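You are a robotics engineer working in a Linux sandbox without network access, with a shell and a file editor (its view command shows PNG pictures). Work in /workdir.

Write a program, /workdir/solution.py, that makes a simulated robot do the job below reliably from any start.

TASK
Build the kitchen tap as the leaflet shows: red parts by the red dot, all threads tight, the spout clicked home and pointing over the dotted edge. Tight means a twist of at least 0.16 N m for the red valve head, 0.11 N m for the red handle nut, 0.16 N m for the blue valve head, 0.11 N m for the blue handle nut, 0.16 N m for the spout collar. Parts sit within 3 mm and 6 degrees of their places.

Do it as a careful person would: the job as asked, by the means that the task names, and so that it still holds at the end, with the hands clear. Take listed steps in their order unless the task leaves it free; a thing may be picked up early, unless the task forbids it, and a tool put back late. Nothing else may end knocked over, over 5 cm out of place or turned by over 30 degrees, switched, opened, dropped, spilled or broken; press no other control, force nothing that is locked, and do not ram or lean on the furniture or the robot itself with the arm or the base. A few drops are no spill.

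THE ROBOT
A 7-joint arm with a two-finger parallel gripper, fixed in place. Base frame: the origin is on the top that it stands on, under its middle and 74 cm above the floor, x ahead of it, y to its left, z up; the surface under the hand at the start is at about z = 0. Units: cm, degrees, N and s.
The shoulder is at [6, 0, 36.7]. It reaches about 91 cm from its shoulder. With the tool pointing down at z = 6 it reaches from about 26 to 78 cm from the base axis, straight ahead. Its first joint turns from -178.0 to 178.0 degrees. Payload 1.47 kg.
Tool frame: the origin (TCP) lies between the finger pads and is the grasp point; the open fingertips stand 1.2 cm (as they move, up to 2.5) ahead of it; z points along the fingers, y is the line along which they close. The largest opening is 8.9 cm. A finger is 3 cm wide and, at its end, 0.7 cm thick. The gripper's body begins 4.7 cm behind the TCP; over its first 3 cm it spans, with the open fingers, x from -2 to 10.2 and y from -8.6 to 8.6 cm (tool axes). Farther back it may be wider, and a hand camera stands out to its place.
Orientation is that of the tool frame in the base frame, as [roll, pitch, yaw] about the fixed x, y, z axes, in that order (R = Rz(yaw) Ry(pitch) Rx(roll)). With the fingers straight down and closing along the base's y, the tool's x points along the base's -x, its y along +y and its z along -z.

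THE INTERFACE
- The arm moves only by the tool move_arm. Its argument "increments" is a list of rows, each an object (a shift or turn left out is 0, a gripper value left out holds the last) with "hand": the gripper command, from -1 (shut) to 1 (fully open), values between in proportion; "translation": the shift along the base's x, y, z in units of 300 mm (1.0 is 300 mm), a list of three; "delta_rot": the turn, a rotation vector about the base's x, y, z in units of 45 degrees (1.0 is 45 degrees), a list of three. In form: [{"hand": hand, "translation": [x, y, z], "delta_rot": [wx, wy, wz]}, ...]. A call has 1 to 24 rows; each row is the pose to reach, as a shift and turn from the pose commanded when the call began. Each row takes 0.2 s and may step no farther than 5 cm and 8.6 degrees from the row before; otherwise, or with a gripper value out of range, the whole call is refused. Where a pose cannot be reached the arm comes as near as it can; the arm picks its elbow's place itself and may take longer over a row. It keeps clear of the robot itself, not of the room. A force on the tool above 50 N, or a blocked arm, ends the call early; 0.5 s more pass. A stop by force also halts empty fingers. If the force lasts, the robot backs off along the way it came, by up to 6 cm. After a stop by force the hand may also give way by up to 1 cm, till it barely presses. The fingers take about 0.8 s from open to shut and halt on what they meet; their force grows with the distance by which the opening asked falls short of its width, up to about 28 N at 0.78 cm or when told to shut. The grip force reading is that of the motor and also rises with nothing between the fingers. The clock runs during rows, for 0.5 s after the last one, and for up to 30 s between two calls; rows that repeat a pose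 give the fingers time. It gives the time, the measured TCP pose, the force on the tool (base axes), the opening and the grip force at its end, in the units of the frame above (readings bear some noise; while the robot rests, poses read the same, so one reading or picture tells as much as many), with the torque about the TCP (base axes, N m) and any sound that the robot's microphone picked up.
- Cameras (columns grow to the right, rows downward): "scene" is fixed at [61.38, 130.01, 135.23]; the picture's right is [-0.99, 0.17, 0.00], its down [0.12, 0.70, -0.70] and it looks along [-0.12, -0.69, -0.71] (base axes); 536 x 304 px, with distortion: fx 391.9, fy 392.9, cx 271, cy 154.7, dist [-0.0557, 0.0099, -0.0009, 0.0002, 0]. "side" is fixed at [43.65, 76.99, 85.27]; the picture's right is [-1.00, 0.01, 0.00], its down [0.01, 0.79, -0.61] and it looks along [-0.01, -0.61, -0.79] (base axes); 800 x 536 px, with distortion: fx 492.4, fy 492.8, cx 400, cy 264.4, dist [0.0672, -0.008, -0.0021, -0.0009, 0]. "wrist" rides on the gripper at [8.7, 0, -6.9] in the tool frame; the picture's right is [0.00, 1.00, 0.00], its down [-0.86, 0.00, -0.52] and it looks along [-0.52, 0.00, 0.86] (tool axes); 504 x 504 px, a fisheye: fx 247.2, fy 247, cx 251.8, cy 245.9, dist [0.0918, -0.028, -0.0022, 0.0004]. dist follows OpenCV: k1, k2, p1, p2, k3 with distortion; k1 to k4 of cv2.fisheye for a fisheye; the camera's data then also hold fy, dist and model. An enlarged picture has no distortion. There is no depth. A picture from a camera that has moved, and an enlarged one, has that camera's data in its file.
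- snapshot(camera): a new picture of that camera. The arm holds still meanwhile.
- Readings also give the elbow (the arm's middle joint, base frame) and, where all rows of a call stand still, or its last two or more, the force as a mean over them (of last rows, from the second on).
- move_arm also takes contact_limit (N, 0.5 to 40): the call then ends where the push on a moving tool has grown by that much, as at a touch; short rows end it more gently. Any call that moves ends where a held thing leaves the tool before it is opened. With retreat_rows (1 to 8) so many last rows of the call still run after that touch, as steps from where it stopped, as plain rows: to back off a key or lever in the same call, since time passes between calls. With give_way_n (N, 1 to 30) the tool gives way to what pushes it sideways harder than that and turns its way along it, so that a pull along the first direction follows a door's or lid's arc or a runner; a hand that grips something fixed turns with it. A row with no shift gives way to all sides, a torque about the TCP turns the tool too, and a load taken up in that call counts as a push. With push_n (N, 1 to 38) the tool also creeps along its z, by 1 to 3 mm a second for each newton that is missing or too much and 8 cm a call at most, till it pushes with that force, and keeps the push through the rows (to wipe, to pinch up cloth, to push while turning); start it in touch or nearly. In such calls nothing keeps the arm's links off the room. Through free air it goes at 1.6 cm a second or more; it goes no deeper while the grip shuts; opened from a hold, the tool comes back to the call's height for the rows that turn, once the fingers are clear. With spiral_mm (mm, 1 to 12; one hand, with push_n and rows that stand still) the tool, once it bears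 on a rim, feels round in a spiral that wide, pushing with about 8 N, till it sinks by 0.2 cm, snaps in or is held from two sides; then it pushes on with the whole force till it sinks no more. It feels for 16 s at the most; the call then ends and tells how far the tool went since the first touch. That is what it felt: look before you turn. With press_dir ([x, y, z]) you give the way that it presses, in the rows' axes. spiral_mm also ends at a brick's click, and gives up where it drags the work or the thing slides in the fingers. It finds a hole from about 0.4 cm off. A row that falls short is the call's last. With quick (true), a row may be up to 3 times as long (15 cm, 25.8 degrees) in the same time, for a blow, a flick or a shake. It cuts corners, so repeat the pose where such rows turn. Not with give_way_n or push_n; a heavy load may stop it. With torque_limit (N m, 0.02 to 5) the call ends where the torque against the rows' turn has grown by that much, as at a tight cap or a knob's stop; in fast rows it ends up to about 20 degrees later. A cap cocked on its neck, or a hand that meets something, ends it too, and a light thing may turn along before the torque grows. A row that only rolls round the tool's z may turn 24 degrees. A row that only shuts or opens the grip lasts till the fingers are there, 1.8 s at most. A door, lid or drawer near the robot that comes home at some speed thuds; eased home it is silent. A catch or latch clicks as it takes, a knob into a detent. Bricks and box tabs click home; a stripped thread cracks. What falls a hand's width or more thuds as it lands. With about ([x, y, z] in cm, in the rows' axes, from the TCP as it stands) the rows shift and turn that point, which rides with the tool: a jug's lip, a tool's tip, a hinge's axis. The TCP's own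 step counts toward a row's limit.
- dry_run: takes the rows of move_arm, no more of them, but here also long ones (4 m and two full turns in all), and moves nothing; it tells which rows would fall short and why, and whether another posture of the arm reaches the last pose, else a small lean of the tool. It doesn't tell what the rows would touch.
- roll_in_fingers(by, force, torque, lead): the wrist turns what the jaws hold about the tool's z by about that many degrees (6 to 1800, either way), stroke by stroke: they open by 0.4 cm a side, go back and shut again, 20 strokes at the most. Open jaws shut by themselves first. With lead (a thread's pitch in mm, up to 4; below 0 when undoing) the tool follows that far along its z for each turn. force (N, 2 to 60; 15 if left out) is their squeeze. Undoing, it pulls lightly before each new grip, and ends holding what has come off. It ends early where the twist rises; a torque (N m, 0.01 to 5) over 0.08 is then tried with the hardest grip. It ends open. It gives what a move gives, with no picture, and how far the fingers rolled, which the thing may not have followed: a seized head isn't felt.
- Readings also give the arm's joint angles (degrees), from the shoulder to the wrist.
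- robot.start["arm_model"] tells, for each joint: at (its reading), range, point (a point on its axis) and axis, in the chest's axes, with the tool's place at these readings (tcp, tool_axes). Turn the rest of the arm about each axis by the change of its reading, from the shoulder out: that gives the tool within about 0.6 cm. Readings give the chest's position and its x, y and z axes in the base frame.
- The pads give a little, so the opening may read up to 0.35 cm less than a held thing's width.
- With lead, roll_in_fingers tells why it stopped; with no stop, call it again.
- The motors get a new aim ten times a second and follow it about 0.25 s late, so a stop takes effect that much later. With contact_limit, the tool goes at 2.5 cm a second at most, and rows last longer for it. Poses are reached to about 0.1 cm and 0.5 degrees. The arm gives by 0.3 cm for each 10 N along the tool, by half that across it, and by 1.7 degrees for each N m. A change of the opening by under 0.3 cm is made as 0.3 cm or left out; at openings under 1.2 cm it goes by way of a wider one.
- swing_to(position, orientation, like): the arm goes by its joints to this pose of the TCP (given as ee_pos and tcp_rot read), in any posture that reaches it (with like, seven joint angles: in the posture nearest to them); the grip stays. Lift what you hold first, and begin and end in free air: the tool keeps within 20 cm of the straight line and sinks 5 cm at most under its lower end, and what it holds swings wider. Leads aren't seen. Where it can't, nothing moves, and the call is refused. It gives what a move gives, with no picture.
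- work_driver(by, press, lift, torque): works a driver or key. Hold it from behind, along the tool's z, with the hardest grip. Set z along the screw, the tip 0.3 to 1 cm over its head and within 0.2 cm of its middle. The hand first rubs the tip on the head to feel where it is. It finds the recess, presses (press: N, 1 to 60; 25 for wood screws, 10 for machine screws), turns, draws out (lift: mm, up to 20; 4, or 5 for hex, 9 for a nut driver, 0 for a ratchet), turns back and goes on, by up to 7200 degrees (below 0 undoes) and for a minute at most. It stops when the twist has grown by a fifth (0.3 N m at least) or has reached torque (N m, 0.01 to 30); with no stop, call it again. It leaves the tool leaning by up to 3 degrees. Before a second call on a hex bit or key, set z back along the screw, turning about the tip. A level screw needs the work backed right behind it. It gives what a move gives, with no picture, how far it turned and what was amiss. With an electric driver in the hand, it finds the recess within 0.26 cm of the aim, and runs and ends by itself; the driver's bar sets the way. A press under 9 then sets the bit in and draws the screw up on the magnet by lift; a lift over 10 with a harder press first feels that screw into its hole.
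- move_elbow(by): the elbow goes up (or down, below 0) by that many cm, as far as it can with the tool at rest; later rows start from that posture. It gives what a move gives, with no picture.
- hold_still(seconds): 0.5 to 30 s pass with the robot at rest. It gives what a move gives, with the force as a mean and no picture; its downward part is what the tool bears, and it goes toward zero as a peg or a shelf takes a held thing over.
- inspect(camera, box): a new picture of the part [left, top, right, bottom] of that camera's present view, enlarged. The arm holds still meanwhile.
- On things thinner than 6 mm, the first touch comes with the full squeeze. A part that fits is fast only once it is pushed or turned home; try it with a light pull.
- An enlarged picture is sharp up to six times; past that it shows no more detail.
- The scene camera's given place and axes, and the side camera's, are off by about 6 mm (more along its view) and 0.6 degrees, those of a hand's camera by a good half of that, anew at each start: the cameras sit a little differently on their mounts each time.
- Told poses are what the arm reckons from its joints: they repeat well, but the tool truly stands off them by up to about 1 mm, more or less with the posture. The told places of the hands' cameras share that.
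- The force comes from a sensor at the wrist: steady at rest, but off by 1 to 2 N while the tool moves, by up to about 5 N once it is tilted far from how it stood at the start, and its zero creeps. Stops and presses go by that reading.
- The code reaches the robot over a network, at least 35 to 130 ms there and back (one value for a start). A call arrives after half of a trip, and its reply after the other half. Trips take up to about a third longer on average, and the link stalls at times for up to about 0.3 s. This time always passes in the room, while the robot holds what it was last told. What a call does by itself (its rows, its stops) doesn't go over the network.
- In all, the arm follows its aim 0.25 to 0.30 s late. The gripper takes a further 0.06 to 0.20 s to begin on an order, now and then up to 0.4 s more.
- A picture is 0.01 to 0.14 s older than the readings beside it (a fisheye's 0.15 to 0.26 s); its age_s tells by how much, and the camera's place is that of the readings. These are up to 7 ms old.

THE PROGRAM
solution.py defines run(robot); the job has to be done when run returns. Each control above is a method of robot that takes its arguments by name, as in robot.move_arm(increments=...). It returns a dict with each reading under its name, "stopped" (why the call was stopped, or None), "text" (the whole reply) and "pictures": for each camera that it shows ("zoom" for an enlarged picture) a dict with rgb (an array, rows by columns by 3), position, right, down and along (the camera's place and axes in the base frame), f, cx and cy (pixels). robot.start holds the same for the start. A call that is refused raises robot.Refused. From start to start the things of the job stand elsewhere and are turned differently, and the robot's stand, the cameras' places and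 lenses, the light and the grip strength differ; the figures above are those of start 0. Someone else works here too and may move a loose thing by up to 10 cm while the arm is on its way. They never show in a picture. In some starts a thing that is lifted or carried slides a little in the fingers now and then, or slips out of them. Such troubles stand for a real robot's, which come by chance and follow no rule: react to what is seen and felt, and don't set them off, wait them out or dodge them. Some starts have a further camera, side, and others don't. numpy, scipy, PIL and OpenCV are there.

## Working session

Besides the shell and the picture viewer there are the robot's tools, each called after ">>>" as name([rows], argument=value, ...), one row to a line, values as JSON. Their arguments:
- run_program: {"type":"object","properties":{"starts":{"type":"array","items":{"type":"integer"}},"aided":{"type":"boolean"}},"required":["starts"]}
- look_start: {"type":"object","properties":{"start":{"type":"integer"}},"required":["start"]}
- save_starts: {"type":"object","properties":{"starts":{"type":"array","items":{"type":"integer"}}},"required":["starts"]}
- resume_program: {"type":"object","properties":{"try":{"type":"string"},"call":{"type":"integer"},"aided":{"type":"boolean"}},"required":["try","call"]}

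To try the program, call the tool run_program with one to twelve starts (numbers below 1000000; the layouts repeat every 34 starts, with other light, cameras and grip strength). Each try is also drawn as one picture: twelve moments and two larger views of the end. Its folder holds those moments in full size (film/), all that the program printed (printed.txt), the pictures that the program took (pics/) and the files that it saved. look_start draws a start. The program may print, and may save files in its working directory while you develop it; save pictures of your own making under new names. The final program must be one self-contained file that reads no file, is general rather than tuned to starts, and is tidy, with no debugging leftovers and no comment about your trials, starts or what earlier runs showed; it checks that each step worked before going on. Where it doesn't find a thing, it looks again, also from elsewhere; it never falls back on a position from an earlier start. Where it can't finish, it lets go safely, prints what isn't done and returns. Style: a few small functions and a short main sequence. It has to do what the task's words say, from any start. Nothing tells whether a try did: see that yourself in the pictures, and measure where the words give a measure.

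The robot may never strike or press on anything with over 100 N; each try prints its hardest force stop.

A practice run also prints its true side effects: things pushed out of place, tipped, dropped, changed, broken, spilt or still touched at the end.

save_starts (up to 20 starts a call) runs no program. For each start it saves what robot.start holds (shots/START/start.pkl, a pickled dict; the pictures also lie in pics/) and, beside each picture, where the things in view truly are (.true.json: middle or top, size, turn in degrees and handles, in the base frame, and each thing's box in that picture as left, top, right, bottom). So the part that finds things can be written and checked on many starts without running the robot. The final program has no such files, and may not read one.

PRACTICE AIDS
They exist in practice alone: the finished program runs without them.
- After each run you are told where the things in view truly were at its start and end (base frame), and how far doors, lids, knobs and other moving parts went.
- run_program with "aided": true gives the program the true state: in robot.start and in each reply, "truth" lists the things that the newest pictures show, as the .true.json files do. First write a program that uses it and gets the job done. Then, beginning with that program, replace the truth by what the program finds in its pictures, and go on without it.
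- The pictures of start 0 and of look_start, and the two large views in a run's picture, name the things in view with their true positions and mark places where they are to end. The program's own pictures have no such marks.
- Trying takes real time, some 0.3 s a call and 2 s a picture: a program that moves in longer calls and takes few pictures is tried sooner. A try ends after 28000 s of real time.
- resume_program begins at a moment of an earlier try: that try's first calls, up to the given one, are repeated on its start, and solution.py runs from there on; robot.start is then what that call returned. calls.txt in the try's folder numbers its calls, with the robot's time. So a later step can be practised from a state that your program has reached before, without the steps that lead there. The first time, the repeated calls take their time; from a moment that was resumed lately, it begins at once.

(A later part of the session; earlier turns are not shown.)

```bash
cd /workdir && cat src/p1*.py src/p2*.py
```

```text
"""Builds the kitchen tap of the leaflet.

Lengths are in cm and angles in degrees. A pose is a 4 x 4 matrix in the base frame; a part's own
frame lies in its middle, with z along its axis, upward as it sits on the tap.
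"""
import collections
import dataclasses
import functools
import itertools

import cv2
import numpy as np
from scipy.spatial.transform import Rotation
import sys; sys.path.insert(0, '/workdir'); from dbg import say, extra, keep, keep_views, state  #D

X, Y, Z = np.eye(3)
FLAT = X + Y
inverse = np.linalg.inv


class Trouble(Exception):
    """A step did not go as it should."""


class Lost(Trouble):
    """A step that there is no point in trying again."""


# ---------------------------------------------------------------- geometry

def norm(v):
    return np.sqrt(np.einsum("...i,...i", v, v))


def unit(v):
    return v / (norm(v)[..., None] + 1e-12)


def wrap(angle, period=360):
    return (angle + period / 2) % period - period / 2


def heading(v):
    return np.degrees(np.arctan2(v[..., 1], v[..., 0]))


def angle_between(a, b):
    return np.degrees(np.arccos(np.clip((unit(a) * unit(b)).sum(-1), -1, 1)))


def shift(v):
    pose = np.tile(np.eye(4), np.shape(v)[:-1] + (1, 1))
    pose[..., :3, 3] = v
    return pose


def turn(axis, angle=1.0):
    vector = np.asarray(angle, float)[..., None] * axis
    pose = np.tile(np.eye(4), vector.shape[:-1] + (1, 1))
    matrices = Rotation.from_rotvec(vector.reshape(-1, 3), degrees=True).as_matrix()
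    pose[..., :3, :3] = matrices.reshape(vector.shape[:-1] + (3, 3))
    return pose


def turn_between(start, end):
    """The rotation vector, in base axes, that leads from one pose to the other."""
    change = end[..., :3, :3] @ np.swapaxes(start[..., :3, :3], -1, -2)
    return Rotation.from_matrix(change).as_rotvec(degrees=True)


def place_of(pose):
    return pose[..., :3, 3]


def axis_of(pose):
    return pose[..., :3, 2]


def tilt_of(pose):
    return angle_between(axis_of(pose), Z)


def carry(pose, points):
    """Points given in the pose's frame, in the outer frame."""
    return points @ np.swapaxes(pose[..., :3, :3], -1, -2) + pose[..., None, :3, 3]


def local(pose, points):
    return (points - pose[:3, 3]) @ pose[:3, :3]


def turned(pose, vector):
    """The pose, turned in place by a rotation vector in base axes."""
    return shift(place_of(pose)) @ turn(vector) @ shift(-place_of(pose)) @ pose


def aligned(pose, axis):
    """The pose, turned the shortest way till its z lies along the axis."""
    hinge = unit(np.cross(axis_of(pose), axis) + 1e-9 * X)
    return turned(pose, hinge * angle_between(axis_of(pose), axis))


def grid(*ranges):
    return np.stack(np.meshgrid(*ranges, indexing="ij"), -1).reshape(-1, len(ranges))


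def disc(radius, step):
    line = np.arange(-round(radius / step), round(radius / step) + 1) * step
    points = grid(line, line, [0.0])
    return points[norm(points) <= radius + step / 2]


def box(pose, half, corner=0.0):
    """An obstacle; with corners rounded by its half width it is a cylinder."""
    return pose, np.array(half, float), corner


def cylinder(pose, radius, low, high):
    return box(pose @ shift(Z * (low + high) / 2), (radius, radius, (high - low) / 2), radius)


def distances(obstacles, points, within=3.0):
    """How far the points lie from the nearest obstacle; beyond the given range it may be infinite."""
    least = np.full(points.shape[:-1], np.inf)
    for pose, half, corner in obstacles:
        near = norm(points - place_of(pose)) < norm(half) + within
        beyond = abs(local(pose, points[near])) - half
        aside = np.maximum(norm(np.maximum(beyond[:, :2] + corner, 0)) - corner, 0)
        least[near] = np.minimum(least[near], np.hypot(aside, np.maximum(beyond[:, 2], 0)))
    return least


def gaps(obstacles, poses, balls):
    """How far each ball (x, y, z, radius), riding on each pose, stays off the table and the obstacles."""
    points = carry(poses, balls[:, :3])
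    return np.minimum(points[..., 2], distances(obstacles, points, balls[:, 3] + 3)) - balls[:, 3]


# ---------------------------------------------------------------- what the things look like

BRASS, RED, BLUE, PLAIN = range(4)
CELL = 0.02
RAY_STEPS = np.geomspace(0.08, 6, 24)[:, None]


class Shape:
    """Sharp edges, round walls whose outline depends on the view, and coloured spots."""

    def __init__(self, spacing=0.1, round_about_z=False):
        self.spacing, self.round_about_z = spacing, round_about_z
        self.edges, self.walls, self.spots = np.zeros((0, 7)), np.zeros((0, 10)), np.zeros((0, 7))
        self.solid, self.centres = None, np.zeros((1, 3))

    def add_line(self, corners, weight=1.0):
        for a, b in zip(np.array(corners[:-1], float), np.array(corners[1:], float)):
            count = int(norm(b - a) / self.spacing) + 1
            points = a + np.outer((np.arange(count) + 0.5) / count, b - a)
            rest = np.tile([*unit(b - a), weight * norm(b - a) / count], (count, 1))
            self.edges = np.vstack([self.edges, np.hstack([points, rest])])

    def add_rim(self, pose, radius, weight=1.0):
        count = max(12, int(2 * np.pi * radius / self.spacing))
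        ring = turn(Z, np.arange(count) * 360 / count)
        weights = np.full((count, 1), weight * 2 * np.pi * radius / count)
        rows = [carry(pose, ring[:, :3, 0] * radius), ring[:, :3, 1] @ pose[:3, :3].T, weights]
        self.edges = np.vstack([self.edges, np.hstack(rows)])

    def add_wall(self, pose, profile, weight=1.0):
        """Profile rows are radius, height and, if the stretch from there on is fainter, its weight."""
        for a, b in zip(profile[:-1], profile[1:]):
            step = np.subtract(b[:2], a[:2])
            count = int(norm(step) / self.spacing) + 1
            share = weight * (a[2] if len(a) > 2 else 1) * norm(step) / count
            for k in range(count if step[1] > 0 else 0):
                radius, height = a[:2] + step * (k + 0.5) / count
                centre = place_of(pose) + axis_of(pose) * height
                row = [*centre, *axis_of(pose), radius, *unit(step)[::-1] * [1, -1], share]
                self.walls = np.vstack([self.walls, row])

    def add_spots(self, pose, radius, slope, colour):
        """A ring of spots whose surface faces outward (slope 0), up (90) or down (-90)."""
        ring = turn(Z, np.arange(0, 360, 30))[:, :3, 0]
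        normals = ring * np.cos(np.radians(slope)) + Z * np.sin(np.radians(slope))
        rows = [carry(pose, ring * radius), normals @ pose[:3, :3].T, np.full((12, 1), colour)]
        self.spots = np.vstack([self.spots, np.hstack(rows)])

    def set_solid(self, profile):
        """The turned body, one about each of the centres, that hides what lies behind it."""
        solid = np.zeros((1000, 200), np.uint8)
        cv2.fillPoly(solid, [np.int32([[p[0] / CELL, p[1] / CELL + 500] for p in profile])], 1)
        self.solid = cv2.erode(solid, np.ones((5, 5))) > 0

    def hidden(self, points, rays):
        if self.solid is None:
            return np.zeros(len(points), bool)
        nearest = self.centres[norm(points[:, None] - self.centres).argmin(1)]
        along = (points - nearest)[:, None] + rays[:, None] * RAY_STEPS
        rows = np.clip(along[..., 2] / CELL + 500, 0, 999).astype(int)
        columns = np.clip(norm(along[..., :2]) / CELL, 0, 199).astype(int)
        return self.solid[rows, columns].any(1)

    def outline(self, eye):
        """The edges seen from the eye: their points, the directions across them, their weights."""
        centre, axis, (radius, outward, upward, share) = *np.split(self.walls[:, :6], 2, 1), self.walls[:, 6:].T
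        height = ((eye - centre) * axis).sum(1)
        facing = eye - centre - axis * height[:, None]
        cosine = (radius - upward * height / outward) / (norm(facing) + 1e-9)
        rows = [self.edges]
        for side in (-1, 1):
            sine = side * np.sqrt(np.clip(1 - cosine ** 2, 0, 1))
            out = unit(facing) * cosine[:, None] + np.cross(axis, unit(facing)) * sine[:, None]
            points, normals = centre + out * radius[:, None], out * outward[:, None] + axis * upward[:, None]
            tangents = np.cross(normals, unit(eye - points))
            rising = abs((tangents * (axis * outward[:, None] - out * upward[:, None])).sum(1))
            weights = share * np.where(self.round_about_z, rising, np.maximum(rising, 0.7))
            rows.append(np.column_stack([points, tangents, weights])[abs(cosine) < 1])
        points, tangents, weights = np.split(np.vstack(rows), [3, 6], 1)
        rays = unit(eye - points)
        across = np.cross(tangents, rays)
        seen = ~self.hidden(points, rays)
        return points[seen], unit(across)[seen], (weights[:, 0] * norm(across))[seen]

    def visible_spots(self, eye):
        rays = unit(eye - self.spots[:, :3])
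        seen = ((rays * self.spots[:, 3:6]).sum(1) > 0.3) & ~self.hidden(self.spots[:, :3], rays)
        return self.spots[seen, :3], self.spots[seen, 6].astype(int)


def turned_shape(profile, rims, spots, wall=1.0):
    """A part made on a lathe. Heights count from its foot; rims are (radius, height, weight)."""
    shape = Shape(round_about_z=True)
    shape.foot = -max(p[1] for p in profile) / 2
    shape.profile = [(p[0], p[1] + shape.foot, *p[2:]) for p in profile]
    shape.add_wall(np.eye(4), shape.profile, wall)
    shape.set_solid(shape.profile)
    for radius, height, weight in rims:
        shape.add_rim(shift(Z * (height + shape.foot)), radius, weight)
    for radius, height, slope, colour in spots:
        shape.add_spots(shift(Z * (height + shape.foot)), radius, slope, colour)
    return shape


def head_shape(colour):
    return turned_shape(
        [(0, 1), (1.24, 1), (1.24, 0), (1.6, 0), (1.6, 1), (1.45, 1, 0), (1.45, 2.7), (1.1, 2.7), (1.1, 3.4),
         (0.94, 3.6), (0.6, 3.6), (0.6, 4.1), (0.45, 4.1), (0.45, 5.7), (0.29, 5.7), (0.29, 6.52), (0.2, 6.6), (0, 6.6)],
        [(1.25, 0, 1), (1.59, 0.02, 1), (1.59, 0.99, 0.5), (1.1, 2.7, 0.7), (1.1, 3.4, 0.5), (0.94, 3.6, 0.5),
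         (0.6, 3.6, 0.7), (0.59, 4.06, 0.5), (0.44, 5.66, 0.7), (0.21, 6.6, 1)],
        [(1.6, 0.5, 0, BRASS), (1.45, 1.8, 0, BRASS), (1.3, 2.7, 90, BRASS), (0.45, 4.9, 0, BRASS),
         (1.42, 0, -90, BRASS), (1.1, 3.0, 0, colour), (1.1, 3.2, 0, colour), (0.8, 3.6, 90, colour)])


def nut_shape(colour):
    return turned_shape(
        [(0, 1), (0.3, 1), (0.3, 0), (1.12, 0, 0.5), (1.12, 1), (1.04, 1.05), (1.04, 1.3), (0.8, 1.46),
         (0.4, 1.57), (0, 1.6)],
        [(0.32, 0, 1), (1.12, 0, 0.7), (1.06, 1.05, 0.7), (1.04, 1.3, 1)],
        [(0.8, 1.46, 60, colour), (0.5, 1.55, 75, colour), (1.04, 1.2, 0, colour), (0.7, 0, -90, PLAIN)])


def handle_shape():
    shape = turned_shape([(0.5, 0), (1.05, 0, 0.3), (1.05, 1.55), (1, 1.6), (0.5, 1.6)],
                         [(0.5, 1.6, 2), (1.04, 1.58, 1), (0.5, 0, 1), (1.02, 0.03, 0.3)], [(0.8, 1.6, 90, PLAIN)])
    shape.round_about_z = False
    ball = [(0.52 * np.sin(a), 2.3 - 0.52 * np.cos(a)) for a in np.linspace(0.7, 3.1, 14)]
    for spin in range(0, 360, 90):
        shape.add_wall(turn(Z, spin) @ shift(Z * 0.15) @ turn(Y, 90), [(0.33, 1.1)] + ball, 0.6)
    return shape


def spout_bend(angle):
    return shift(X * 5) @ turn(Y, angle) @ shift(X * -5)


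def spout_shape(stem_only):
    """The spout's frame lies where its stem begins to bend, with x towards the outlet."""
    shape = Shape(0.25, stem_only)
    shape.foot = -13.5
    shape.add_wall(np.eye(4), [(0.83, -9.7), (0.83, 0)])
    if stem_only:
        return shape
    for angle in np.arange(3.75, 180, 7.5):
        shape.add_wall(spout_bend(angle), [(0.83, -0.33), (0.83, 0.33)])
    shape.add_wall(shift(X * 10), [(1.03, -2.13), (1.03, -0.44)])
    for height in (-2.13, -0.44):
        shape.add_rim(shift([10, 0, height]), 1.03, 0.4)
    return shape


SEALS = (-12.9, -12.3)
SOCKET_PITCH, DECK, SHOULDER, MOUTH = 9.0, 4.5, 7.1, 8.2
BOARD = np.array([13, 12, 1.2])
LEAFLET_LEAN = turn(X, 29)
DOT = np.array([9.1, 5.08, DECK])


def rectangle(half_x, half_y, corner=0.0):
    """A rectangle without its rounded corners."""
    shape = Shape(0.3)
    for side in (-1, 1):
        shape.add_line([(corner - half_x, side * half_y, 0), (half_x - corner, side * half_y, 0)])
        shape.add_line([(side * half_x, corner - half_y, 0), (side * half_x, half_y - corner, 0)])
    return shape


def leaflet_shape():
    shape = Shape(0.5)
    shape.add_line(carry(LEAFLET_LEAN, np.array([(-21, 0, 30), (-21, 0, 0), (21, 0, 0), (21, 0, 30)])))
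    return shape


def tap_shape(with_sockets):
    """The body, with x from the blue to the red socket and y towards the dots; z counts from the table."""
    shape = Shape() if with_sockets else rectangle(13.5, 6, 0.8)
    shape.edges[:, :3] += [0, 1.14, DECK - 0.12]
    shape.centres = np.outer([-1, 0, 1], X * SOCKET_PITCH)
    profile = [(0, DECK), (1.5, DECK), (1.5, 7), (1.4, SHOULDER), (1.18, SHOULDER), (1.18, 8.1), (1.1, MOUTH),
               (0.935, MOUTH), (0.935, 5), (0, 5)]
    shape.set_solid(profile)
    for centre in shape.centres if with_sockets else ():
        shape.add_wall(shift(centre), profile[1:3])
        for radius, height, weight in [(0.935, MOUTH, 2), (1.5, 7, 0.5), (1.5, DECK, 0.7)]:
            shape.add_rim(shift(centre + Z * height), radius, weight)
    for side, colour in ((-1, BLUE), (1, RED)):
        shape.add_rim(shift(DOT * [side, 1, 1]), 0.75, 1 if with_sockets else 3)
    return shape


SHAPES = {
    "rosette": turned_shape(
        [(1.56, 0), (2.8, 0), (2.8, 0.83), (2.5, 1), (2, 1.1), (1.56, 1.11)],
        [(1.56, 1.11, 1.5), (2.8, 0.83, 1), (1.56, 0, 1), (2.8, 0, 0.3)], [(2.1, 1.1, 90, PLAIN)], 0.4),
    "plunger": turned_shape(
        [(0, 0), (0.86, 0), (0.86, 0.86), (0.3, 0.86), (0.3, 3.68), (0.2, 3.8), (0, 3.8)],
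        [(0.86, 0.04, 0.6), (0.86, 0.48, 0.5), (0.86, 0.86, 1), (0.3, 3.68, 1), (0.2, 3.8, 0.5)],
        [(0.6, 0.86, 90, BRASS), (0.3, 2, 0, BRASS), (0.3, 3, 0, BRASS)]),
    "gasket": turned_shape(
        [(1.23, 0), (1.5, 0), (1.5, 0.3), (1.23, 0.3)],
        [(1.23, 0.27, 1), (1.23, 0.03, 1), (1.5, 0.03, 1), (1.5, 0.27, 1)], [(1.37, 0.3, 90, RED)]),
    "red head": head_shape(RED),
    "blue head": head_shape(BLUE),
    "collar": turned_shape(
        [(1.24, 0), (1.8, 0), (1.8, 1.14), (1.34, 1.88), (1, 1.88), (0.93, 1), (1.24, 1)],
        [(1, 1.88, 1.5), (1.34, 1.88, 1.5), (1.8, 1.14, 0.7), (1.8, 0, 0.5), (1.24, 0, 1), (0.95, 1, 0.5)],
        [(1.17, 1.88, 90, PLAIN), (1.8, 0.6, 0, PLAIN), (1.5, 0, -90, PLAIN)], 0.4),
    "shroud": turned_shape(
        [(1.85, 0), (2.14, 0), (2.04, 3), (1.98, 3.9), (1.87, 4.45), (1.7, 4.9), (1.34, 5.5), (0.7, 5.5), (0.7, 5),
         (1.2, 5), (1.7, 3)],
        [(1.34, 5.5, 1.5), (0.7, 5.5, 1.5), (2.14, 0, 0.5), (1.9, 0, 1)],
        [(1, 5.5, 90, PLAIN), (2.1, 2, 0, PLAIN)], 0.5),
    "handle": handle_shape(),
    "red nut": nut_shape(RED),
    "blue nut": nut_shape(BLUE),
    "spout": spout_shape(False),
    "stem": spout_shape(True),
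    "board": rectangle(*BOARD[:2], 1.5),
    "leaflet": leaflet_shape(),
    "deck": tap_shape(False),
    "sockets": tap_shape(True),
}



# ---------------------------------------------------------------- how the parts go together

@dataclasses.dataclass
class Kind:
    """Heights on the tap are those of the part's foot, counted from the table."""
    bulk: list  # cylinders round the part: radius, from and to which height
    tilts: tuple  # at which tilts it may come to rest
    width: float  # between the fingers
    grips: list  # height on the part, and depth between the fingers
    entry: float  # where it first meets the tap
    caught: float  # from where on it may be let go
    seat: float  # where it ends
    probe: tuple  # the opening at which the fingertips land on it, and at which height on it
    twist: float = 0  # N m to which it is screwed down
    lead: float = 0  # mm by which its thread sinks in a turn
    pinch: float = 0  # the opening asked to hold it


HEAD = Kind([(1.6, 0, 2.7), (1.1, 2.7, 3.6), (0.55, 3.6, 6.6)], (0, 92, 106), 3.2, [(1.85, 0.7)],
            9.7, 8.4, 7.4, (0, 6.6), 0.22, 2)
NUT = Kind([(1.13, 0, 1.6)], (0, 38, 90, 180), 2.26, [(0.7, 0.45)], 14, 13.9, 13.1, (0, 1.6), 0.15, 1)
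KINDS = {
    "rosette": Kind([(2.8, 0, 1.1)], (0, 12, 22, 180), 5.6, [(0.65, 0.55)], MOUTH, 6.7, 4.7, (4, 1.1)),
    "plunger": Kind([(0.86, 0, 0.86), (0.3, 0.86, 3.8)], (0, 95), 0.6, [(3.4, 0.7)], MOUTH, 7, 5.9, (0, 3.8)),
    "gasket": Kind([(1.5, 0, 0.3)], (0, 20), 3, [(0.1, 0.25)], MOUTH, 7.85, 7.15, (2.7, 0.3), pinch=2.6),
    "collar": Kind([(1.8, 0, 1.88)], (0, 25, 90, 180), 3.6, [(0.7, 0.5)], MOUTH, 8.4, 7.4, (0, 1.88), 0.22, 2),
    "blue head": HEAD,
    "red head": HEAD,
    "shroud": Kind([(2.14, 0, 5.5)], (0, 20, 92, 180), 4.2, [(2.8, 0.8)], 14, 7.6, 5.85, (1.5, 5.5)),
    "handle": Kind([(2.8, 0.4, 1.6)], (0, 180), 4.4, [(0.95, 0.7)], 14, 12.6, 11.5, (1.3, 1.6)),
    "blue nut": NUT,
    "red nut": NUT,
    "spout": Kind([(0.83, 0, 13.5)], (0,), 1.66, [(13.5, 0.5), (10, 1)], 9.3, 8.5, 6, (0, 19.3)),
}
BLUE_SIDE, MIDDLE, RED_SIDE = -1, 0, 1
LEAFLET = [
    ("rosette", BLUE_SIDE), ("rosette", MIDDLE), ("rosette", RED_SIDE),
    ("plunger", BLUE_SIDE), ("plunger", RED_SIDE),
    ("gasket", BLUE_SIDE), ("gasket", MIDDLE), ("gasket", RED_SIDE),
    ("collar", MIDDLE), ("blue head", BLUE_SIDE), ("red head", RED_SIDE),
    ("shroud", BLUE_SIDE), ("shroud", RED_SIDE),
    ("handle", BLUE_SIDE), ("handle", RED_SIDE),
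    ("blue nut", BLUE_SIDE), ("red nut", RED_SIDE),
    ("spout", MIDDLE),
]


@dataclasses.dataclass(eq=False)
class Thing:
    name: str
    pose: np.ndarray
    score: float = 1.0
    failures: int = 0

    @property
    def kind(self):
        return KINDS[self.name]

    def obstacles(self):
        if self.name == "handle":
            return [box(self.pose @ turn(Z, 45), (2.15, 2.15, 0.8), 0.5)]
        foot = self.pose @ shift(Z * SHAPES[self.name].foot)
        bends = np.arange(15, 200, 30) if self.name == "spout" else ()
        return ([cylinder(foot, *piece) for piece in self.kind.bulk]
                + [cylinder(self.pose @ spout_bend(angle), 0.9, -1.4, 1.4) for angle in bends])

    def balls(self):
        """Balls along the axes of its obstacles."""
        return np.array([[*carry(pose, Z[None] * height)[0], half[0]] for pose, half, _ in self.obstacles()
                         for height in np.linspace(-1, 1, int(half[2]) + 2) * max(half[2] - half[0], 0)])

    def hull(self):
        """Small balls all over its obstacles."""
        ring = turn(Z, np.arange(0, 360, 45))[:, :3, 0]
        points = np.vstack([carry(pose, ring * half[0] + Z * height) for pose, half, _ in self.obstacles()
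                            for height in np.linspace(-1, 1, int(half[2] / 1.5) + 2) * half[2]])
        return np.column_stack([points, np.full(len(points), 0.2)])


def obstacles_of(things):
    return [obstacle for thing in things for obstacle in thing.obstacles()]
```

```bash
cd /workdir && cat src/p3*.py src/p4*.py
```

```text
# ---------------------------------------------------------------- seeing

BINS = 8
FAINT = 0.04


class View:
    """An enlarged wrist picture, with what the matching needs of it."""

    def __init__(self, picture, distance, mount, hand=()):
        self.told = shift(picture["position"])
        self.told[:3, :3] = np.array([picture["right"], picture["down"], picture["along"]]).T
        self.pose, self.rgb = self.told @ mount, picture["rgb"]
        self.f, self.centre = picture["f"], np.array([picture["cx"], picture["cy"]])
        self.pixel, self.clear = distance / self.f, np.ones(self.rgb.shape[:2], np.uint8)
        for *centre, radius in hand:
            ring = carry(aligned(shift(centre), self.eye - centre) @ turn(Z, np.arange(0, 360, 30)), X[None] * radius)[:, 0]
            if local(self.pose, ring)[:, 2].min() > 1:
                cv2.fillConvexPoly(self.clear, np.int32(self.project(ring)), 0)

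    @property
    def eye(self):
        return place_of(self.pose)

    def project(self, points):
        seen = local(self.pose, points)
        return seen[..., :2] / np.maximum(seen[..., 2:], 1e-3) * self.f + self.centre

    def shows(self, points, margin=2):
        """Which of the points lie in the picture, and not behind the hand."""
        pixels = self.project(points)
        inside = np.clip(pixels, margin, np.array(self.rgb.shape[1::-1]) - 1 - margin)
        return (inside == pixels).all(-1) & (self.clear[inside[..., 1].astype(int), inside[..., 0].astype(int)] > 0)

    def logs(self, zoom=1.0):
        small = cv2.resize(self.rgb, None, fx=zoom, fy=zoom, interpolation=cv2.INTER_AREA)
        return np.log(blur(np.float32(small), 0.7 if self.pixel / zoom > 0.04 else 1.2) + 8)

    def packed_logs(self):
        return np.int16(self.logs() * 4096)

    def sample(self, points):
        pixels = np.float32(self.project(points))
        return cv2.remap(self.packed_logs, pixels, None, cv2.INTER_LINEAR, borderMode=cv2.BORDER_REPLICATE) / 4096

    def coarse(self):
        """The zoom of a coarse copy, and its maps: edges by direction, then the colours."""
        zoom = min(1.0, self.pixel / 0.07)
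        logs = self.logs(zoom)
        down, right = np.gradient(logs, axis=(0, 1))
        slopes = [norm(right * np.cos(a) + down * np.sin(a)) for a in np.arange(BINS) * np.float32(np.pi / BINS)]
        maps = [saturate(slopes[k] - slopes[k - BINS // 2]) for k in range(BINS)]
        maps = [blur(cv2.dilate(m, np.ones((2, 2)), anchor=(0, 0)) + cv2.dilate(m, np.ones((2, 2))), 0.7) / 2
                for m in maps] + colours(logs)
        return zoom, np.uint8(np.array(maps) * 255)


def blur(image, width):
    return cv2.GaussianBlur(image, (0, 0), width)


def saturate(slope):
    slope = np.maximum(slope, 0)
    return slope / (slope + FAINT)


def colours(logs):
    """How much each pixel is brass (which may glare), red, blue or none of them."""
    warm, yellow = logs[..., 0] - logs[..., 1], logs[..., 1] - logs[..., 2]
    brass, red, blue, glare = (np.clip(share, 0, 1) for share in (
        (yellow - 0.5 * warm - 0.33) / 0.2, (warm - 0.8 * yellow - 0.17) / 0.15, (-warm - yellow - 0.25) / 0.3,
        (logs[..., 1] - 5.3) / 0.15))
    return [np.maximum(brass, 0.8 * glare), red, blue, 1 - np.maximum(np.maximum(brass / 2, red), blue)]


def edges_in(view, shape, pose, span):
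    """For the shape's outline at this pose: how far off the picture's edges lie, and how clear they are."""
    points, across, weights = shape.outline(local(pose, view.eye))
    points, across = carry(pose, points), across @ pose[:3, :3].T
    shown = view.shows(points, 4)
    points, across, weights = points[shown], across[shown], weights[shown]
    if len(points) == 0:
        return points, across, weights, weights, weights
    count = int(span / view.pixel) + 2
    steps = np.arange(-count, count + 1) * view.pixel
    lines = points[:, None] + across[:, None] * steps[:, None]
    along = np.cross(across, unit(view.eye - points))[:, None] * view.pixel
    before, after = view.sample(lines - along), view.sample(lines + along)
    slope = norm(np.gradient(before + after, axis=1)) / 2
    clear = saturate(slope - norm(after - before) / 2)
    peak = (slope >= np.roll(slope, 1, 1)) & (slope >= np.roll(slope, -1, 1))
    best = (peak * clear * np.exp(-(steps / (span + view.pixel)) ** 2))[:, 1:-1].argmax(1) + 1
    rows = np.arange(len(best))
    low, top, high = slope[rows, best - 1], slope[rows, best], slope[rows, best + 1]
    offsets = steps[best] + view.pixel * np.clip((high - low) / (2 * (2 * top - low - high) + 1e-9), -1, 1)
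    return points, across, weights, offsets, clear[rows, best] * peak[rows, best]


def fit(shape, pose, views, spans=(0.2, 0.12, 0.08, 0.05), slack=(2, 2, 2, 30, 30, 30), calibrate=False):
    """Moves the pose, by about its slack at most, till the outline lies on the pictures' edges.

    Gives the pose and how well it fits, from 0 to 1. To calibrate, the camera's mount is moved as well.
    """
    slack = np.array([*slack, *np.array([0.3, 0.3, 0.3, 0.4, 0.4, 0.4]) * (1 if calibrate else 1e-6)])
    stiffness, moved = np.diag((0.02 / slack) ** 2), np.zeros(12)
    for span in spans:
        rows = []
        for view in views:
            points, across, weights, offsets, clear = edges_in(view, shape, pose, span)
            swing, sway = (np.radians(np.cross(points - c, across)) for c in (place_of(pose), view.eye))
            axes, noise = view.pose[:3, :3], np.hypot(span / 3, view.pixel / 2)
            rows.append(np.column_stack([across, swing, -across @ axes, -sway @ axes, offsets,
                                         weights * clear * (0.02 / noise) ** 2 * 10, np.full(len(clear), noise)]))
        rows = np.vstack(rows)
        effect, (offsets, weights, noise), step = rows[:, :12], rows[:, 12:].T, np.zeros(12)
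        for _ in range(5):
            trust = effect.T * weights / (1 + ((offsets - effect @ step) / noise) ** 2)
            step = np.linalg.solve(trust @ effect + stiffness, trust @ offsets - stiffness @ moved)
        pose, moved = shift(step[:3]) @ turned(pose, step[3:6]), moved + step
        for view in views if calibrate else ():
            view.pose = view.pose @ shift(step[6:9]) @ turn(step[9:])
    return pose, mean_of_best([agreement(view, shape, pose) for view in views])


def agreement(view, shape, pose):
    """How well one picture bears out the shape at this pose: its edges in all directions, and its colours."""
    _, across, weights, offsets, clear = edges_in(view, shape, pose, 0.03)
    if weights.sum() < 1:
        return np.nan
    matched = weights * clear * np.exp(-(offsets / np.hypot(0.05, view.pixel)) ** 2)
    across = unit(across @ view.pose[:3, :2])
    wanted = (across.T * weights) @ across + np.eye(2) * weights.sum() / 100
    edges = np.linalg.eigvals(np.linalg.solve(wanted, (across.T * matched) @ across)).real.min()
    spots, colour = shape.visible_spots(local(pose, view.eye))
    shown = view.shows(carry(pose, spots))
    if not shown.any():
        return edges
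    shares = np.array(colours(view.sample(carry(pose, spots[shown])[None])[0]))
    return edges * (0.3 + 0.7 * min(shares[c, colour[shown] == c].mean() for c in set(colour[shown])))


def mean_of_best(scores):
    """The mean over the better views: in some of them something may be in the way."""
    scores = sorted((score for score in scores if not np.isnan(score)), reverse=True)
    return float(np.mean(scores[:np.clip(len(scores) - 1, 2, 3)])) if scores else 0.0


@functools.lru_cache(maxsize=4000)
def template(shape, polar, azimuth):
    """Twice twenty points of the outline, for two directions, and twelve coloured spots, as seen from this direction."""
    eye = axis_of(turn(Z, azimuth) @ turn(Y, max(polar, 2))) * 40
    points, across, weights = shape.outline(eye)
    sideways = (across @ turn(Z, azimuth)[:3, 1]) ** 2
    chosen = np.hstack([np.searchsorted(np.cumsum(share), (np.arange(20) + 0.5) / 20 * share.sum())
                        for share in (weights * (0.02 + sideways), weights * (1.02 - sideways))])
    spots, colour = shape.visible_spots(eye)
    if len(spots) == 0:
        spots, colour = np.zeros((1, 3)), np.array([PLAIN])
    picked = np.linspace(0, len(spots) - 1, 12).round().astype(int)
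    return np.vstack([points[chosen], spots[picked]]), across[chosen], colour[picked]


def coarse_scores(view, shape, poses, offsets):
    """How well each pose, shifted by each offset, lies on the picture's edges and colours."""
    toward = unit(np.einsum("nij,ni->nj", poses[:, :3, :3], view.eye - place_of(poses)))
    azimuth = heading(toward)
    if shape.round_about_z:
        poses, azimuth = poses @ turn(Z, azimuth), azimuth * 0
    keys = zip(np.round(angle_between(toward, Z) / 4) * 4, np.round(azimuth / 15) * 15)
    points, across, colour = (np.array(column) for column in zip(*(template(shape, *key) for key in keys)))
    points = carry(poses, points)
    pixels = view.project(points)
    across = view.project(points[:, :40] + 0.01 * across @ np.swapaxes(poses[:, :3, :3], 1, 2)) - pixels[:, :40]
    layer = np.hstack([np.round(heading(across) / 180 * BINS).astype(int) % BINS, BINS + colour])
    zoom, maps = view.coarse
    middle = points.mean((0, 1))
    strides = [1, maps.shape[2]]
    slides = np.int32(np.round((view.project(middle + offsets) - view.project(middle)) * zoom) @ strides)
    cells = np.clip(np.round((pixels + 0.5) * zoom - 0.5), 0, np.array(maps.shape[:0:-1]) - 1) @ strides
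    values = maps.take(np.int32(layer * maps[0].size + cells)[..., None] + slides, mode="clip")
    upright, level, tint = (part.sum(1, np.uint16) / (255 * part.shape[1]) for part in np.split(values, [20, 40], 1))
    return np.minimum(upright, level) * (0.3 + 0.7 * tint)


def search(shape, poses, offsets, views, count=3):
    """The few best of the poses, each at its best offset, with their coarse scores."""
    scores = np.sort([coarse_scores(view, shape, poses, offsets) for view in views], 0)
    scores = scores[int(len(views) > 2):].mean(0)
    best = np.argsort(-scores.max(1))[:count]
    return [(shift(offsets[scores[k].argmax()]) @ poses[k], scores[k].max()) for k in best]


# ---------------------------------------------------------------- finding things

MAP_CELL, MAP_SIZE = 0.25, 560
ON_TABLE = (2, 2, 0.001, 0.001, 0.001, 5)


def top_view(view, image, frame):
    """The picture as a map of the frame's x-y plane, and which cells of the map it shows."""
    plane = inverse(view.pose) @ frame @ shift(-FLAT * MAP_CELL * MAP_SIZE / 2)
    lens = np.array([[view.f, 0, view.centre[0]], [0, view.f, view.centre[1]], [0, 0, 1]])
    matrix = lens @ (plane[:3, [0, 1, 3]] * [MAP_CELL, MAP_CELL, 1])
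    image, shown = (cv2.warpPerspective(source, matrix, (MAP_SIZE, MAP_SIZE), flags=cv2.WARP_INVERSE_MAP | 1)
                    for source in (image, cv2.erode(np.float32(view.clear), np.ones((9, 9)))))
    cells = np.arange(MAP_SIZE)
    ahead = matrix[2, 0] * cells + matrix[2, 1] * cells[:, None] + matrix[2, 2] > 0
    return image, (shown > 0.99) & ahead


def mosaic(views, measure, frame):
    """The mean of a measure of the pictures, as a map; nearer views count for more."""
    total, count = np.zeros((2, MAP_SIZE, MAP_SIZE), np.float32)
    for view in views:
        image, shown = top_view(view, measure(view), frame)
        total, count = total + image * shown / view.pixel, count + shown / view.pixel
    return np.float32(total / np.maximum(count, 1e-6))


def peaks(values, apart, count, least=0.0):
    """The places of a map's highest peaks."""
    size = 2 * int(apart / MAP_CELL) + 1
    rows, columns = np.nonzero((values == cv2.dilate(values, np.ones((size, size)))) & (values > least))
    best = np.argsort(-values[rows, columns])[:count]
    return np.column_stack([(np.column_stack([columns[best], rows[best]]) - MAP_SIZE / 2) * MAP_CELL, best * 0])


def cell_of(place):
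    return tuple(np.clip(np.round(place[..., 1::-1] / MAP_CELL + MAP_SIZE / 2), 0, MAP_SIZE - 1).astype(int).T)


def tints(view):
    logs = view.logs()
    return logs[..., 0] - logs[..., 1], logs[..., 1] - logs[..., 2]


def darker_wood(view):
    warm, yellow = tints(view)
    return np.clip((warm - 0.7 * yellow + 0.06) / 0.16, 0, 1) * np.clip(warm / 0.1 - 1, 0, 1)


def paper(view):
    warm, yellow = tints(view)
    return np.clip((0.6 - abs(warm + yellow)) / 0.4, 0, 1.3) * np.clip(view.logs()[..., 1] - 3.5, 0, 1)


def blue_cloth(view):
    return colours(view.logs())[BLUE]


def unrest(view):
    """High where edges run in all directions, which wood grain and shadows do not."""
    down, right = np.gradient(np.log(blur(np.float32(view.rgb), 0.1 / view.pixel) + 50), axis=(0, 1))
    xx, yy, xy = ((a * b).sum(-1) for a, b in ((right, right), (down, down), (right, down)))
    scale = 1 / (xx + yy + (0.7 * view.pixel) ** 2)
    xx, yy, xy = (blur(product * scale, 0.8 / view.pixel) for product in (xx, yy, xy))
    return np.sqrt(np.maximum(xx + yy - np.hypot(xx - yy, 2 * xy), 0))


def tap_in(view):
    """The body's pose by its red and its blue dot, and how well it fits."""
    frame = shift([*view.eye[:2], DECK])
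    logs, shown = top_view(view, view.logs(), frame)
    warm, yellow = logs[..., 0] - logs[..., 1], logs[..., 1] - logs[..., 2]
    shown = cv2.erode(np.uint8(shown), np.ones((9, 9)))
    reds, blues = (peaks((blur(tint, 1.5) - blur(tint, 5)) * shown, 2, 12, 0.01) + [*view.eye[:2], 0]
                   for tint in (warm - 0.5 * yellow, -warm - yellow))
    results = [(None, 0)]
    for red, blue in itertools.product(reds, blues):
        if abs(norm(red - blue) - 2 * DOT[0]) < 1.2:
            pose = shift((red + blue) / 2) @ turn(Z, heading(red - blue)) @ shift(-Y * DOT[1])
            pose, score = fit(SHAPES["deck"], pose, [view], (0.8, 0.4, 0.2), ON_TABLE)
            results.append((pose, score * view.shows(carry(pose, SHAPES["deck"].edges[:, :3])).mean()))
    return max(results, key=lambda result: result[1])


def patches(values, frame, half, count):
    """Poses of the rectangles of this half size that stand out most from what lies before and beside them."""
    cells = grid(*[np.arange(-120, 121) * MAP_CELL] * 2, [0]).reshape(241, 241, 3).swapaxes(0, 1)
    best, spins = np.zeros((2, MAP_SIZE, MAP_SIZE), np.float32)
    for spin in range(-30, 31, 2):
        own = local(turn(Z, spin), cells)[..., :2]
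        beyond = (abs(own) - half).max(-1)
        inner, outer = (beyond < 0) & (beyond > -2.5), (beyond > 0) & (beyond < 2.5) & (own[..., 1] > -half[1])
        score = cv2.filter2D(values, -1, np.float32(inner / inner.sum() - outer / outer.sum()))
        best, spins = np.maximum(best, score), np.where(score > best, spin, spins)
    return [frame @ shift(place) @ turn(Z, spins[cell_of(place)]) for place in peaks(best, 20, count, 0.2)]


def rise_of(name, tilt):
    """How far a part's middle lies over its lowest point."""
    return max(r * np.sin(np.radians(tilt)) - z * np.cos(np.radians(tilt)) for r, z, *_ in SHAPES[name].profile)


def resting(name, floors):
    """The ways in which a part may stand, lean or lie over the origin, on floors of these heights."""
    poses = []
    for tilt, floor in itertools.product(KINDS[name].tilts, floors):
        rise = floor + rise_of(name, tilt)
        step = 360 if tilt % 180 == 0 else 15 if rise_of(name, 0) > rise_of(name, 90) else 45
        for bearing, spin in itertools.product(range(0, 360, step), range(0, 90, 10 if name == "handle" else 90)):
            poses.append(shift(Z * rise) @ turn(Z, bearing) @ turn(Y, tilt) @ turn(Z, spin))
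    return np.array(poses)


def refine(shape, pose, views, reach, swing):
    """The best pose within this reach and swing of the given one, and how well it fits."""
    spins = grid(*[np.linspace(-swing, swing, 5)] * 2, [0] if shape.round_about_z else [-swing / 2, 0, swing / 2])
    offsets = grid(*[np.linspace(-reach, reach, 9)] * 3)
    found = search(shape, pose @ turn(spins), offsets[norm(offsets) <= reach * 1.1], views, 1)
    return fit(shape, found[0][0], views, (0.15, 0.08, 0.05))


def views_of(points, views, count=3):
    """The sharpest few of the views that show the points, one from each viewpoint."""
    chosen = []
    for view in sorted(views, key=lambda view: norm(view.eye - points[0]) / view.f):
        if view.shows(points).mean() > 0.85 and all(norm(view.eye - other.eye) > 3 for other in chosen):
            chosen.append(view)
    return chosen[:count]


def recognise(place, names, floors, views, reach=2.2):
    """Which of the named parts may lie at about this place."""
    guesses = []
    for name in names:
        poses = shift(place * FLAT) @ resting(name, floors)
        guesses += [Thing(name, *guess) for guess in search(SHAPES[name], poses, disc(reach, 0.16), views, 2)]
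    guesses.sort(key=lambda guess: -evidence(guess, 0.3))
    return [Thing(guess.name, *refine(SHAPES[guess.name], guess.pose, views, 0.5, 8))
            for guess in guesses[:4] if guess.score > 0.42]


def evidence(thing, by_chance=0.1):
    """A large outline is less likely than a small one to fit by chance, and flat parts seldom lie on their side."""
    size = norm(SHAPES[thing.name].walls[:, [2, 6]]).max()
    unusual = tilt_of(thing.pose) > 60 and thing.kind is not HEAD
    return (thing.score * (0.8 if unusual else 1) - by_chance) * np.sqrt(size)


def overlap(thing, obstacles):
    balls = thing.balls()
    return (distances(obstacles, balls[:, :3]) < 0.4 * balls[:, 3]).any()


def spout_in(views, boards):
    """The spout, standing in its block on one of the boards."""
    stems = []
    for board, offset in itertools.product(boards, grid(*[np.arange(-12, 13, 3)] * 2, [-SHAPES["spout"].foot])):
        pose = board @ shift(offset)
        near = views_of(place_of(pose) + np.outer([-9, -4, 1, 6], Z), views, 4)
        stems += [(*search(SHAPES["stem"], pose[None], disc(2.1, 0.15), near, 1)[0], near)] if len(near) > 1 else []
    found = [spout_at(pose, 0.75, near) for pose, _, near in sorted(stems, key=lambda stem: -stem[1])[:16]]
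    return max(found, key=lambda thing: thing.score, default=None)


def spout_at(pose, reach, views):
    (pose, _), = search(SHAPES["spout"], pose @ turn(Z, np.arange(0, 360, 3)), disc(reach, 0.15), views, 1)
    return Thing("spout", *fit(SHAPES["spout"], pose, views, (0.5, 0.3, 0.15, 0.08, 0.05), (1, 1, 0.05, 2, 2, 10)))


def spout_in_hand(view, pose):
    """How the spout has swung between the fingers, by the two thin dark seals at its foot, and how clear they are."""
    swing, aside = grid(np.arange(-20, 20, 0.1), np.linspace(-0.2, 0.2, 9)).T
    poses = shift(np.outer(aside, Y) + Z * 1.5) @ turn(Y, swing) @ shift(Z * -1.5) @ pose
    arc = turn(Z, heading(local(pose, view.eye)) + np.arange(-50, 51, 5))[:, :3, 0] * 0.85
    below, on, above = (np.array([view.sample(carry(poses, arc + Z * (height + step))).mean(-1) for height in SEALS])
                        for step in (-0.18, 0, 0.18))
    scores = saturate(np.minimum(below, above) - on).mean(-1).min(0)
    return poses[scores.argmax()], scores.max()


STAND = [box(shift([-0.5, 4.25, 5]), (13.7, 17.45, 5)), cylinder(shift(X * 6), 7, 10, 40),
         cylinder(shift([-10, 17, 0]), 5, 10, 100)]


class Bench:
    """What is known of the table: the tap, the fixtures round it, and the parts."""

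    def __init__(self, tap):
        self.tap, self.boards, self.rails = tap, [], []
        self.loose, self.doubtful, self.fitted = [], [], []
        self.floors = [box(tap @ shift([0, 1.14, DECK / 2]), (13.5, 6, DECK / 2))]
        self.fixtures, self.surveys = list(STAND), 0
        for side in (BLUE_SIDE, MIDDLE, RED_SIDE):
            self.fixtures += [cylinder(self.socket(side), 1.45, DECK, 7), cylinder(self.socket(side), 1.15, 7, MOUTH)]

    def socket(self, side):
        return self.tap @ shift(X * side * SOCKET_PITCH)

    def seat(self, name, side):
        return self.socket(side) @ shift(Z * (KINDS[name].seat - SHAPES[name].foot)) @ turn(Z, 90)

    def obstacles(self, without=None):
        things = [thing for thing in self.loose + self.fitted if thing is not without]
        return self.floors + self.rails + self.fixtures + obstacles_of(things)

    def wanted(self):
        """How many of each part are not yet on the tap."""
        if any(t.pose[2, 3] < 0 for t in self.fitted): return collections.Counter([n for n, _ in LEAFLET[len(self.fitted):]] + [t.name for t in self.fitted if t.pose[2, 3] < 0])  #D
        return collections.Counter(name for name, _ in LEAFLET[len(self.fitted):])

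    def floor_heights(self, points):
        heights = np.zeros(len(points))
        for pose, half, _ in self.floors + self.rails:
            over = (abs(local(pose, points)) < half)[:, :2].all(1)
            heights[over] = np.maximum(heights[over], pose[2, 3] + half[2])
        return heights

    def recognise(self, place, views, reach=2.2):
        floors = set(self.floor_heights(place + disc(3.5, 0.5)).round(1))
        floors |= {2.0} if floors & {1.2} and not self.rails else set()
        found = recognise(place, self.wanted().keys() - {"spout"}, floors, views, reach)
        solid = self.fixtures + obstacles_of(self.fitted)
        return [thing for thing in found if not overlap(thing, solid)
                and min(abs(thing.pose[2, 3] - rise_of(thing.name, tilt_of(thing.pose)) - floor) for floor in floors) < 0.6]

    def add_fixtures(self, views):
        """Finds the boards and the leaflet; tells whether all are there."""
        level = self.tap @ shift(Z * BOARD[2])
        boards = [fit(SHAPES["board"], pose, views, (0.4, 0.2, 0.1), ON_TABLE)[0]
                  for pose in patches(mosaic(views, darker_wood, level), level, BOARD[:2], 2)]
        feet = [foot for foot in patches(mosaic(views, paper, self.tap), self.tap, (21, 1.25), 5)
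                if local(self.tap, place_of(foot))[1] < 0]
        sheets = [fit(SHAPES["leaflet"], foot @ shift(Y * 1.25), views, (1, 0.5, 0.25, 0.1), ON_TABLE) for foot in feet]
        say('sheets', [(place_of(inverse(self.tap) @ p)[:2], round(s, 2)) for p, s in sheets])  #D
        sheet, score = max(sheets, key=lambda result: result[1], default=(None, 0))
        if score < 0.18 or len(boards) < 2:
            return False
        wall = self.tap @ shift([0, local(self.tap, place_of(sheet))[1] - 30, 50])
        self.boards = boards
        self.floors += [box(board @ shift(-Z * BOARD[2] / 2), BOARD * [1, 1, 0.5], 1.5) for board in boards]
        self.fixtures += [box(sheet @ LEAFLET_LEAN @ shift([0, -1, 15]), (21.5, 1.5, 15.5)), box(wall, (100, 10, 50)),
                          box(sheet @ shift([0, -10, 2]), (21.5, 8, 2)), box(sheet @ shift([0, -14, 8]), (21.5, 4, 8))]
        return True

    def add_spout(self, views):
        """Finds the spout and the block that it stands in; tells whether they are there."""
        spout = spout_in(views, self.boards)
        say('spout', spout.score)  #D
        if spout is None or spout.score < 0.3:
            return False
        block = shift(place_of(spout.pose @ shift(Z * -12)) * FLAT + Z * 3) @ turn(Z, heading(spout.pose[:3, 0]))
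        self.loose.append(spout)
        self.fixtures.append(box(block, (2.3, 2.3, 1.7)))
        return True

    def named(self, name):
        return [thing for thing in self.loose if thing.name == name]

    def find_rails(self):
        """Gaskets that lie above a board lie on a rail along it."""
        rails = []
        for board in self.boards:
            places = [local(board, place_of(thing.pose)) for thing in self.named("gasket")]
            across = [place[1] for place in places if (abs(place[:2]) < BOARD[:2]).all() and place[2] > 0.5]
            rails += [box(board @ shift([0, np.median(across), 0.4]), (11.7, 0.55, 0.4))] if across else []
        return rails

    def restless_places(self, views):
        """Places on the table where something may lie, the likeliest first."""
        level = self.tap @ shift(Z * 1.5)
        interest = mosaic(views, unrest, level) * (blur(mosaic(views, blue_cloth, level), 10) < 0.25)
        cells = grid(np.arange(-56, 56, 0.5), np.arange(-24, 44, 0.5), [0])
        places = carry(level, cells[np.argsort(-interest[cell_of(cells)])[:len(cells) // 2]])
        return places[(distances(self.fixtures, places) > 0.7) & (distances(self.fixtures, places + Z * 6) > 0)]

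    def list_parts(self, views):
        """Works through the restless places till all parts are surely found."""
        places, guesses, sure = self.restless_places(views), [], []
        spout = self.named("spout")
        for count in range(80):
            if len(places) == 0 or (len(sure) == self.wanted().total() and count > 2 * len(sure)):
                break
            near = views_of(places[0] + disc(2.5, 2.5), views)
            guesses += self.recognise(places[0], near) if len(near) > 1 else []
            self.loose = spout + self.likeliest(guesses)
            sure = [thing for thing in self.loose if evidence(thing) > 0.24]
            places = places[(norm(places - places[0]) > 2.3) & (distances(obstacles_of(sure), places) > 0.8)]
        self.rails = self.rails or self.find_rails()
        self.doubtful = [guess for guess in sorted(guesses, key=lambda guess: -evidence(guess))
                         if evidence(guess) > 0.05 and not overlap(guess, obstacles_of(sure))]
        say('places', count, [(t.name, local(self.tap, place_of(t.pose)).round(1).tolist(), int(tilt_of(t.pose)), round(t.score, 2)) for t in self.loose])  #D

    def likeliest(self, guesses):
        """The best of the guesses that go together, no more of a kind than the leaflet has."""
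        wanted, chosen = self.wanted(), []
        for guess in sorted(guesses, key=lambda guess: -evidence(guess)):
            if wanted[guess.name] > 0 and evidence(guess) > 0.1 and not any(
                    overlap(guess, other.obstacles()) for other in chosen if norm(place_of(guess.pose - other.pose)) < 6):
                wanted[guess.name] -= 1
                chosen.append(guess)
        return chosen
```

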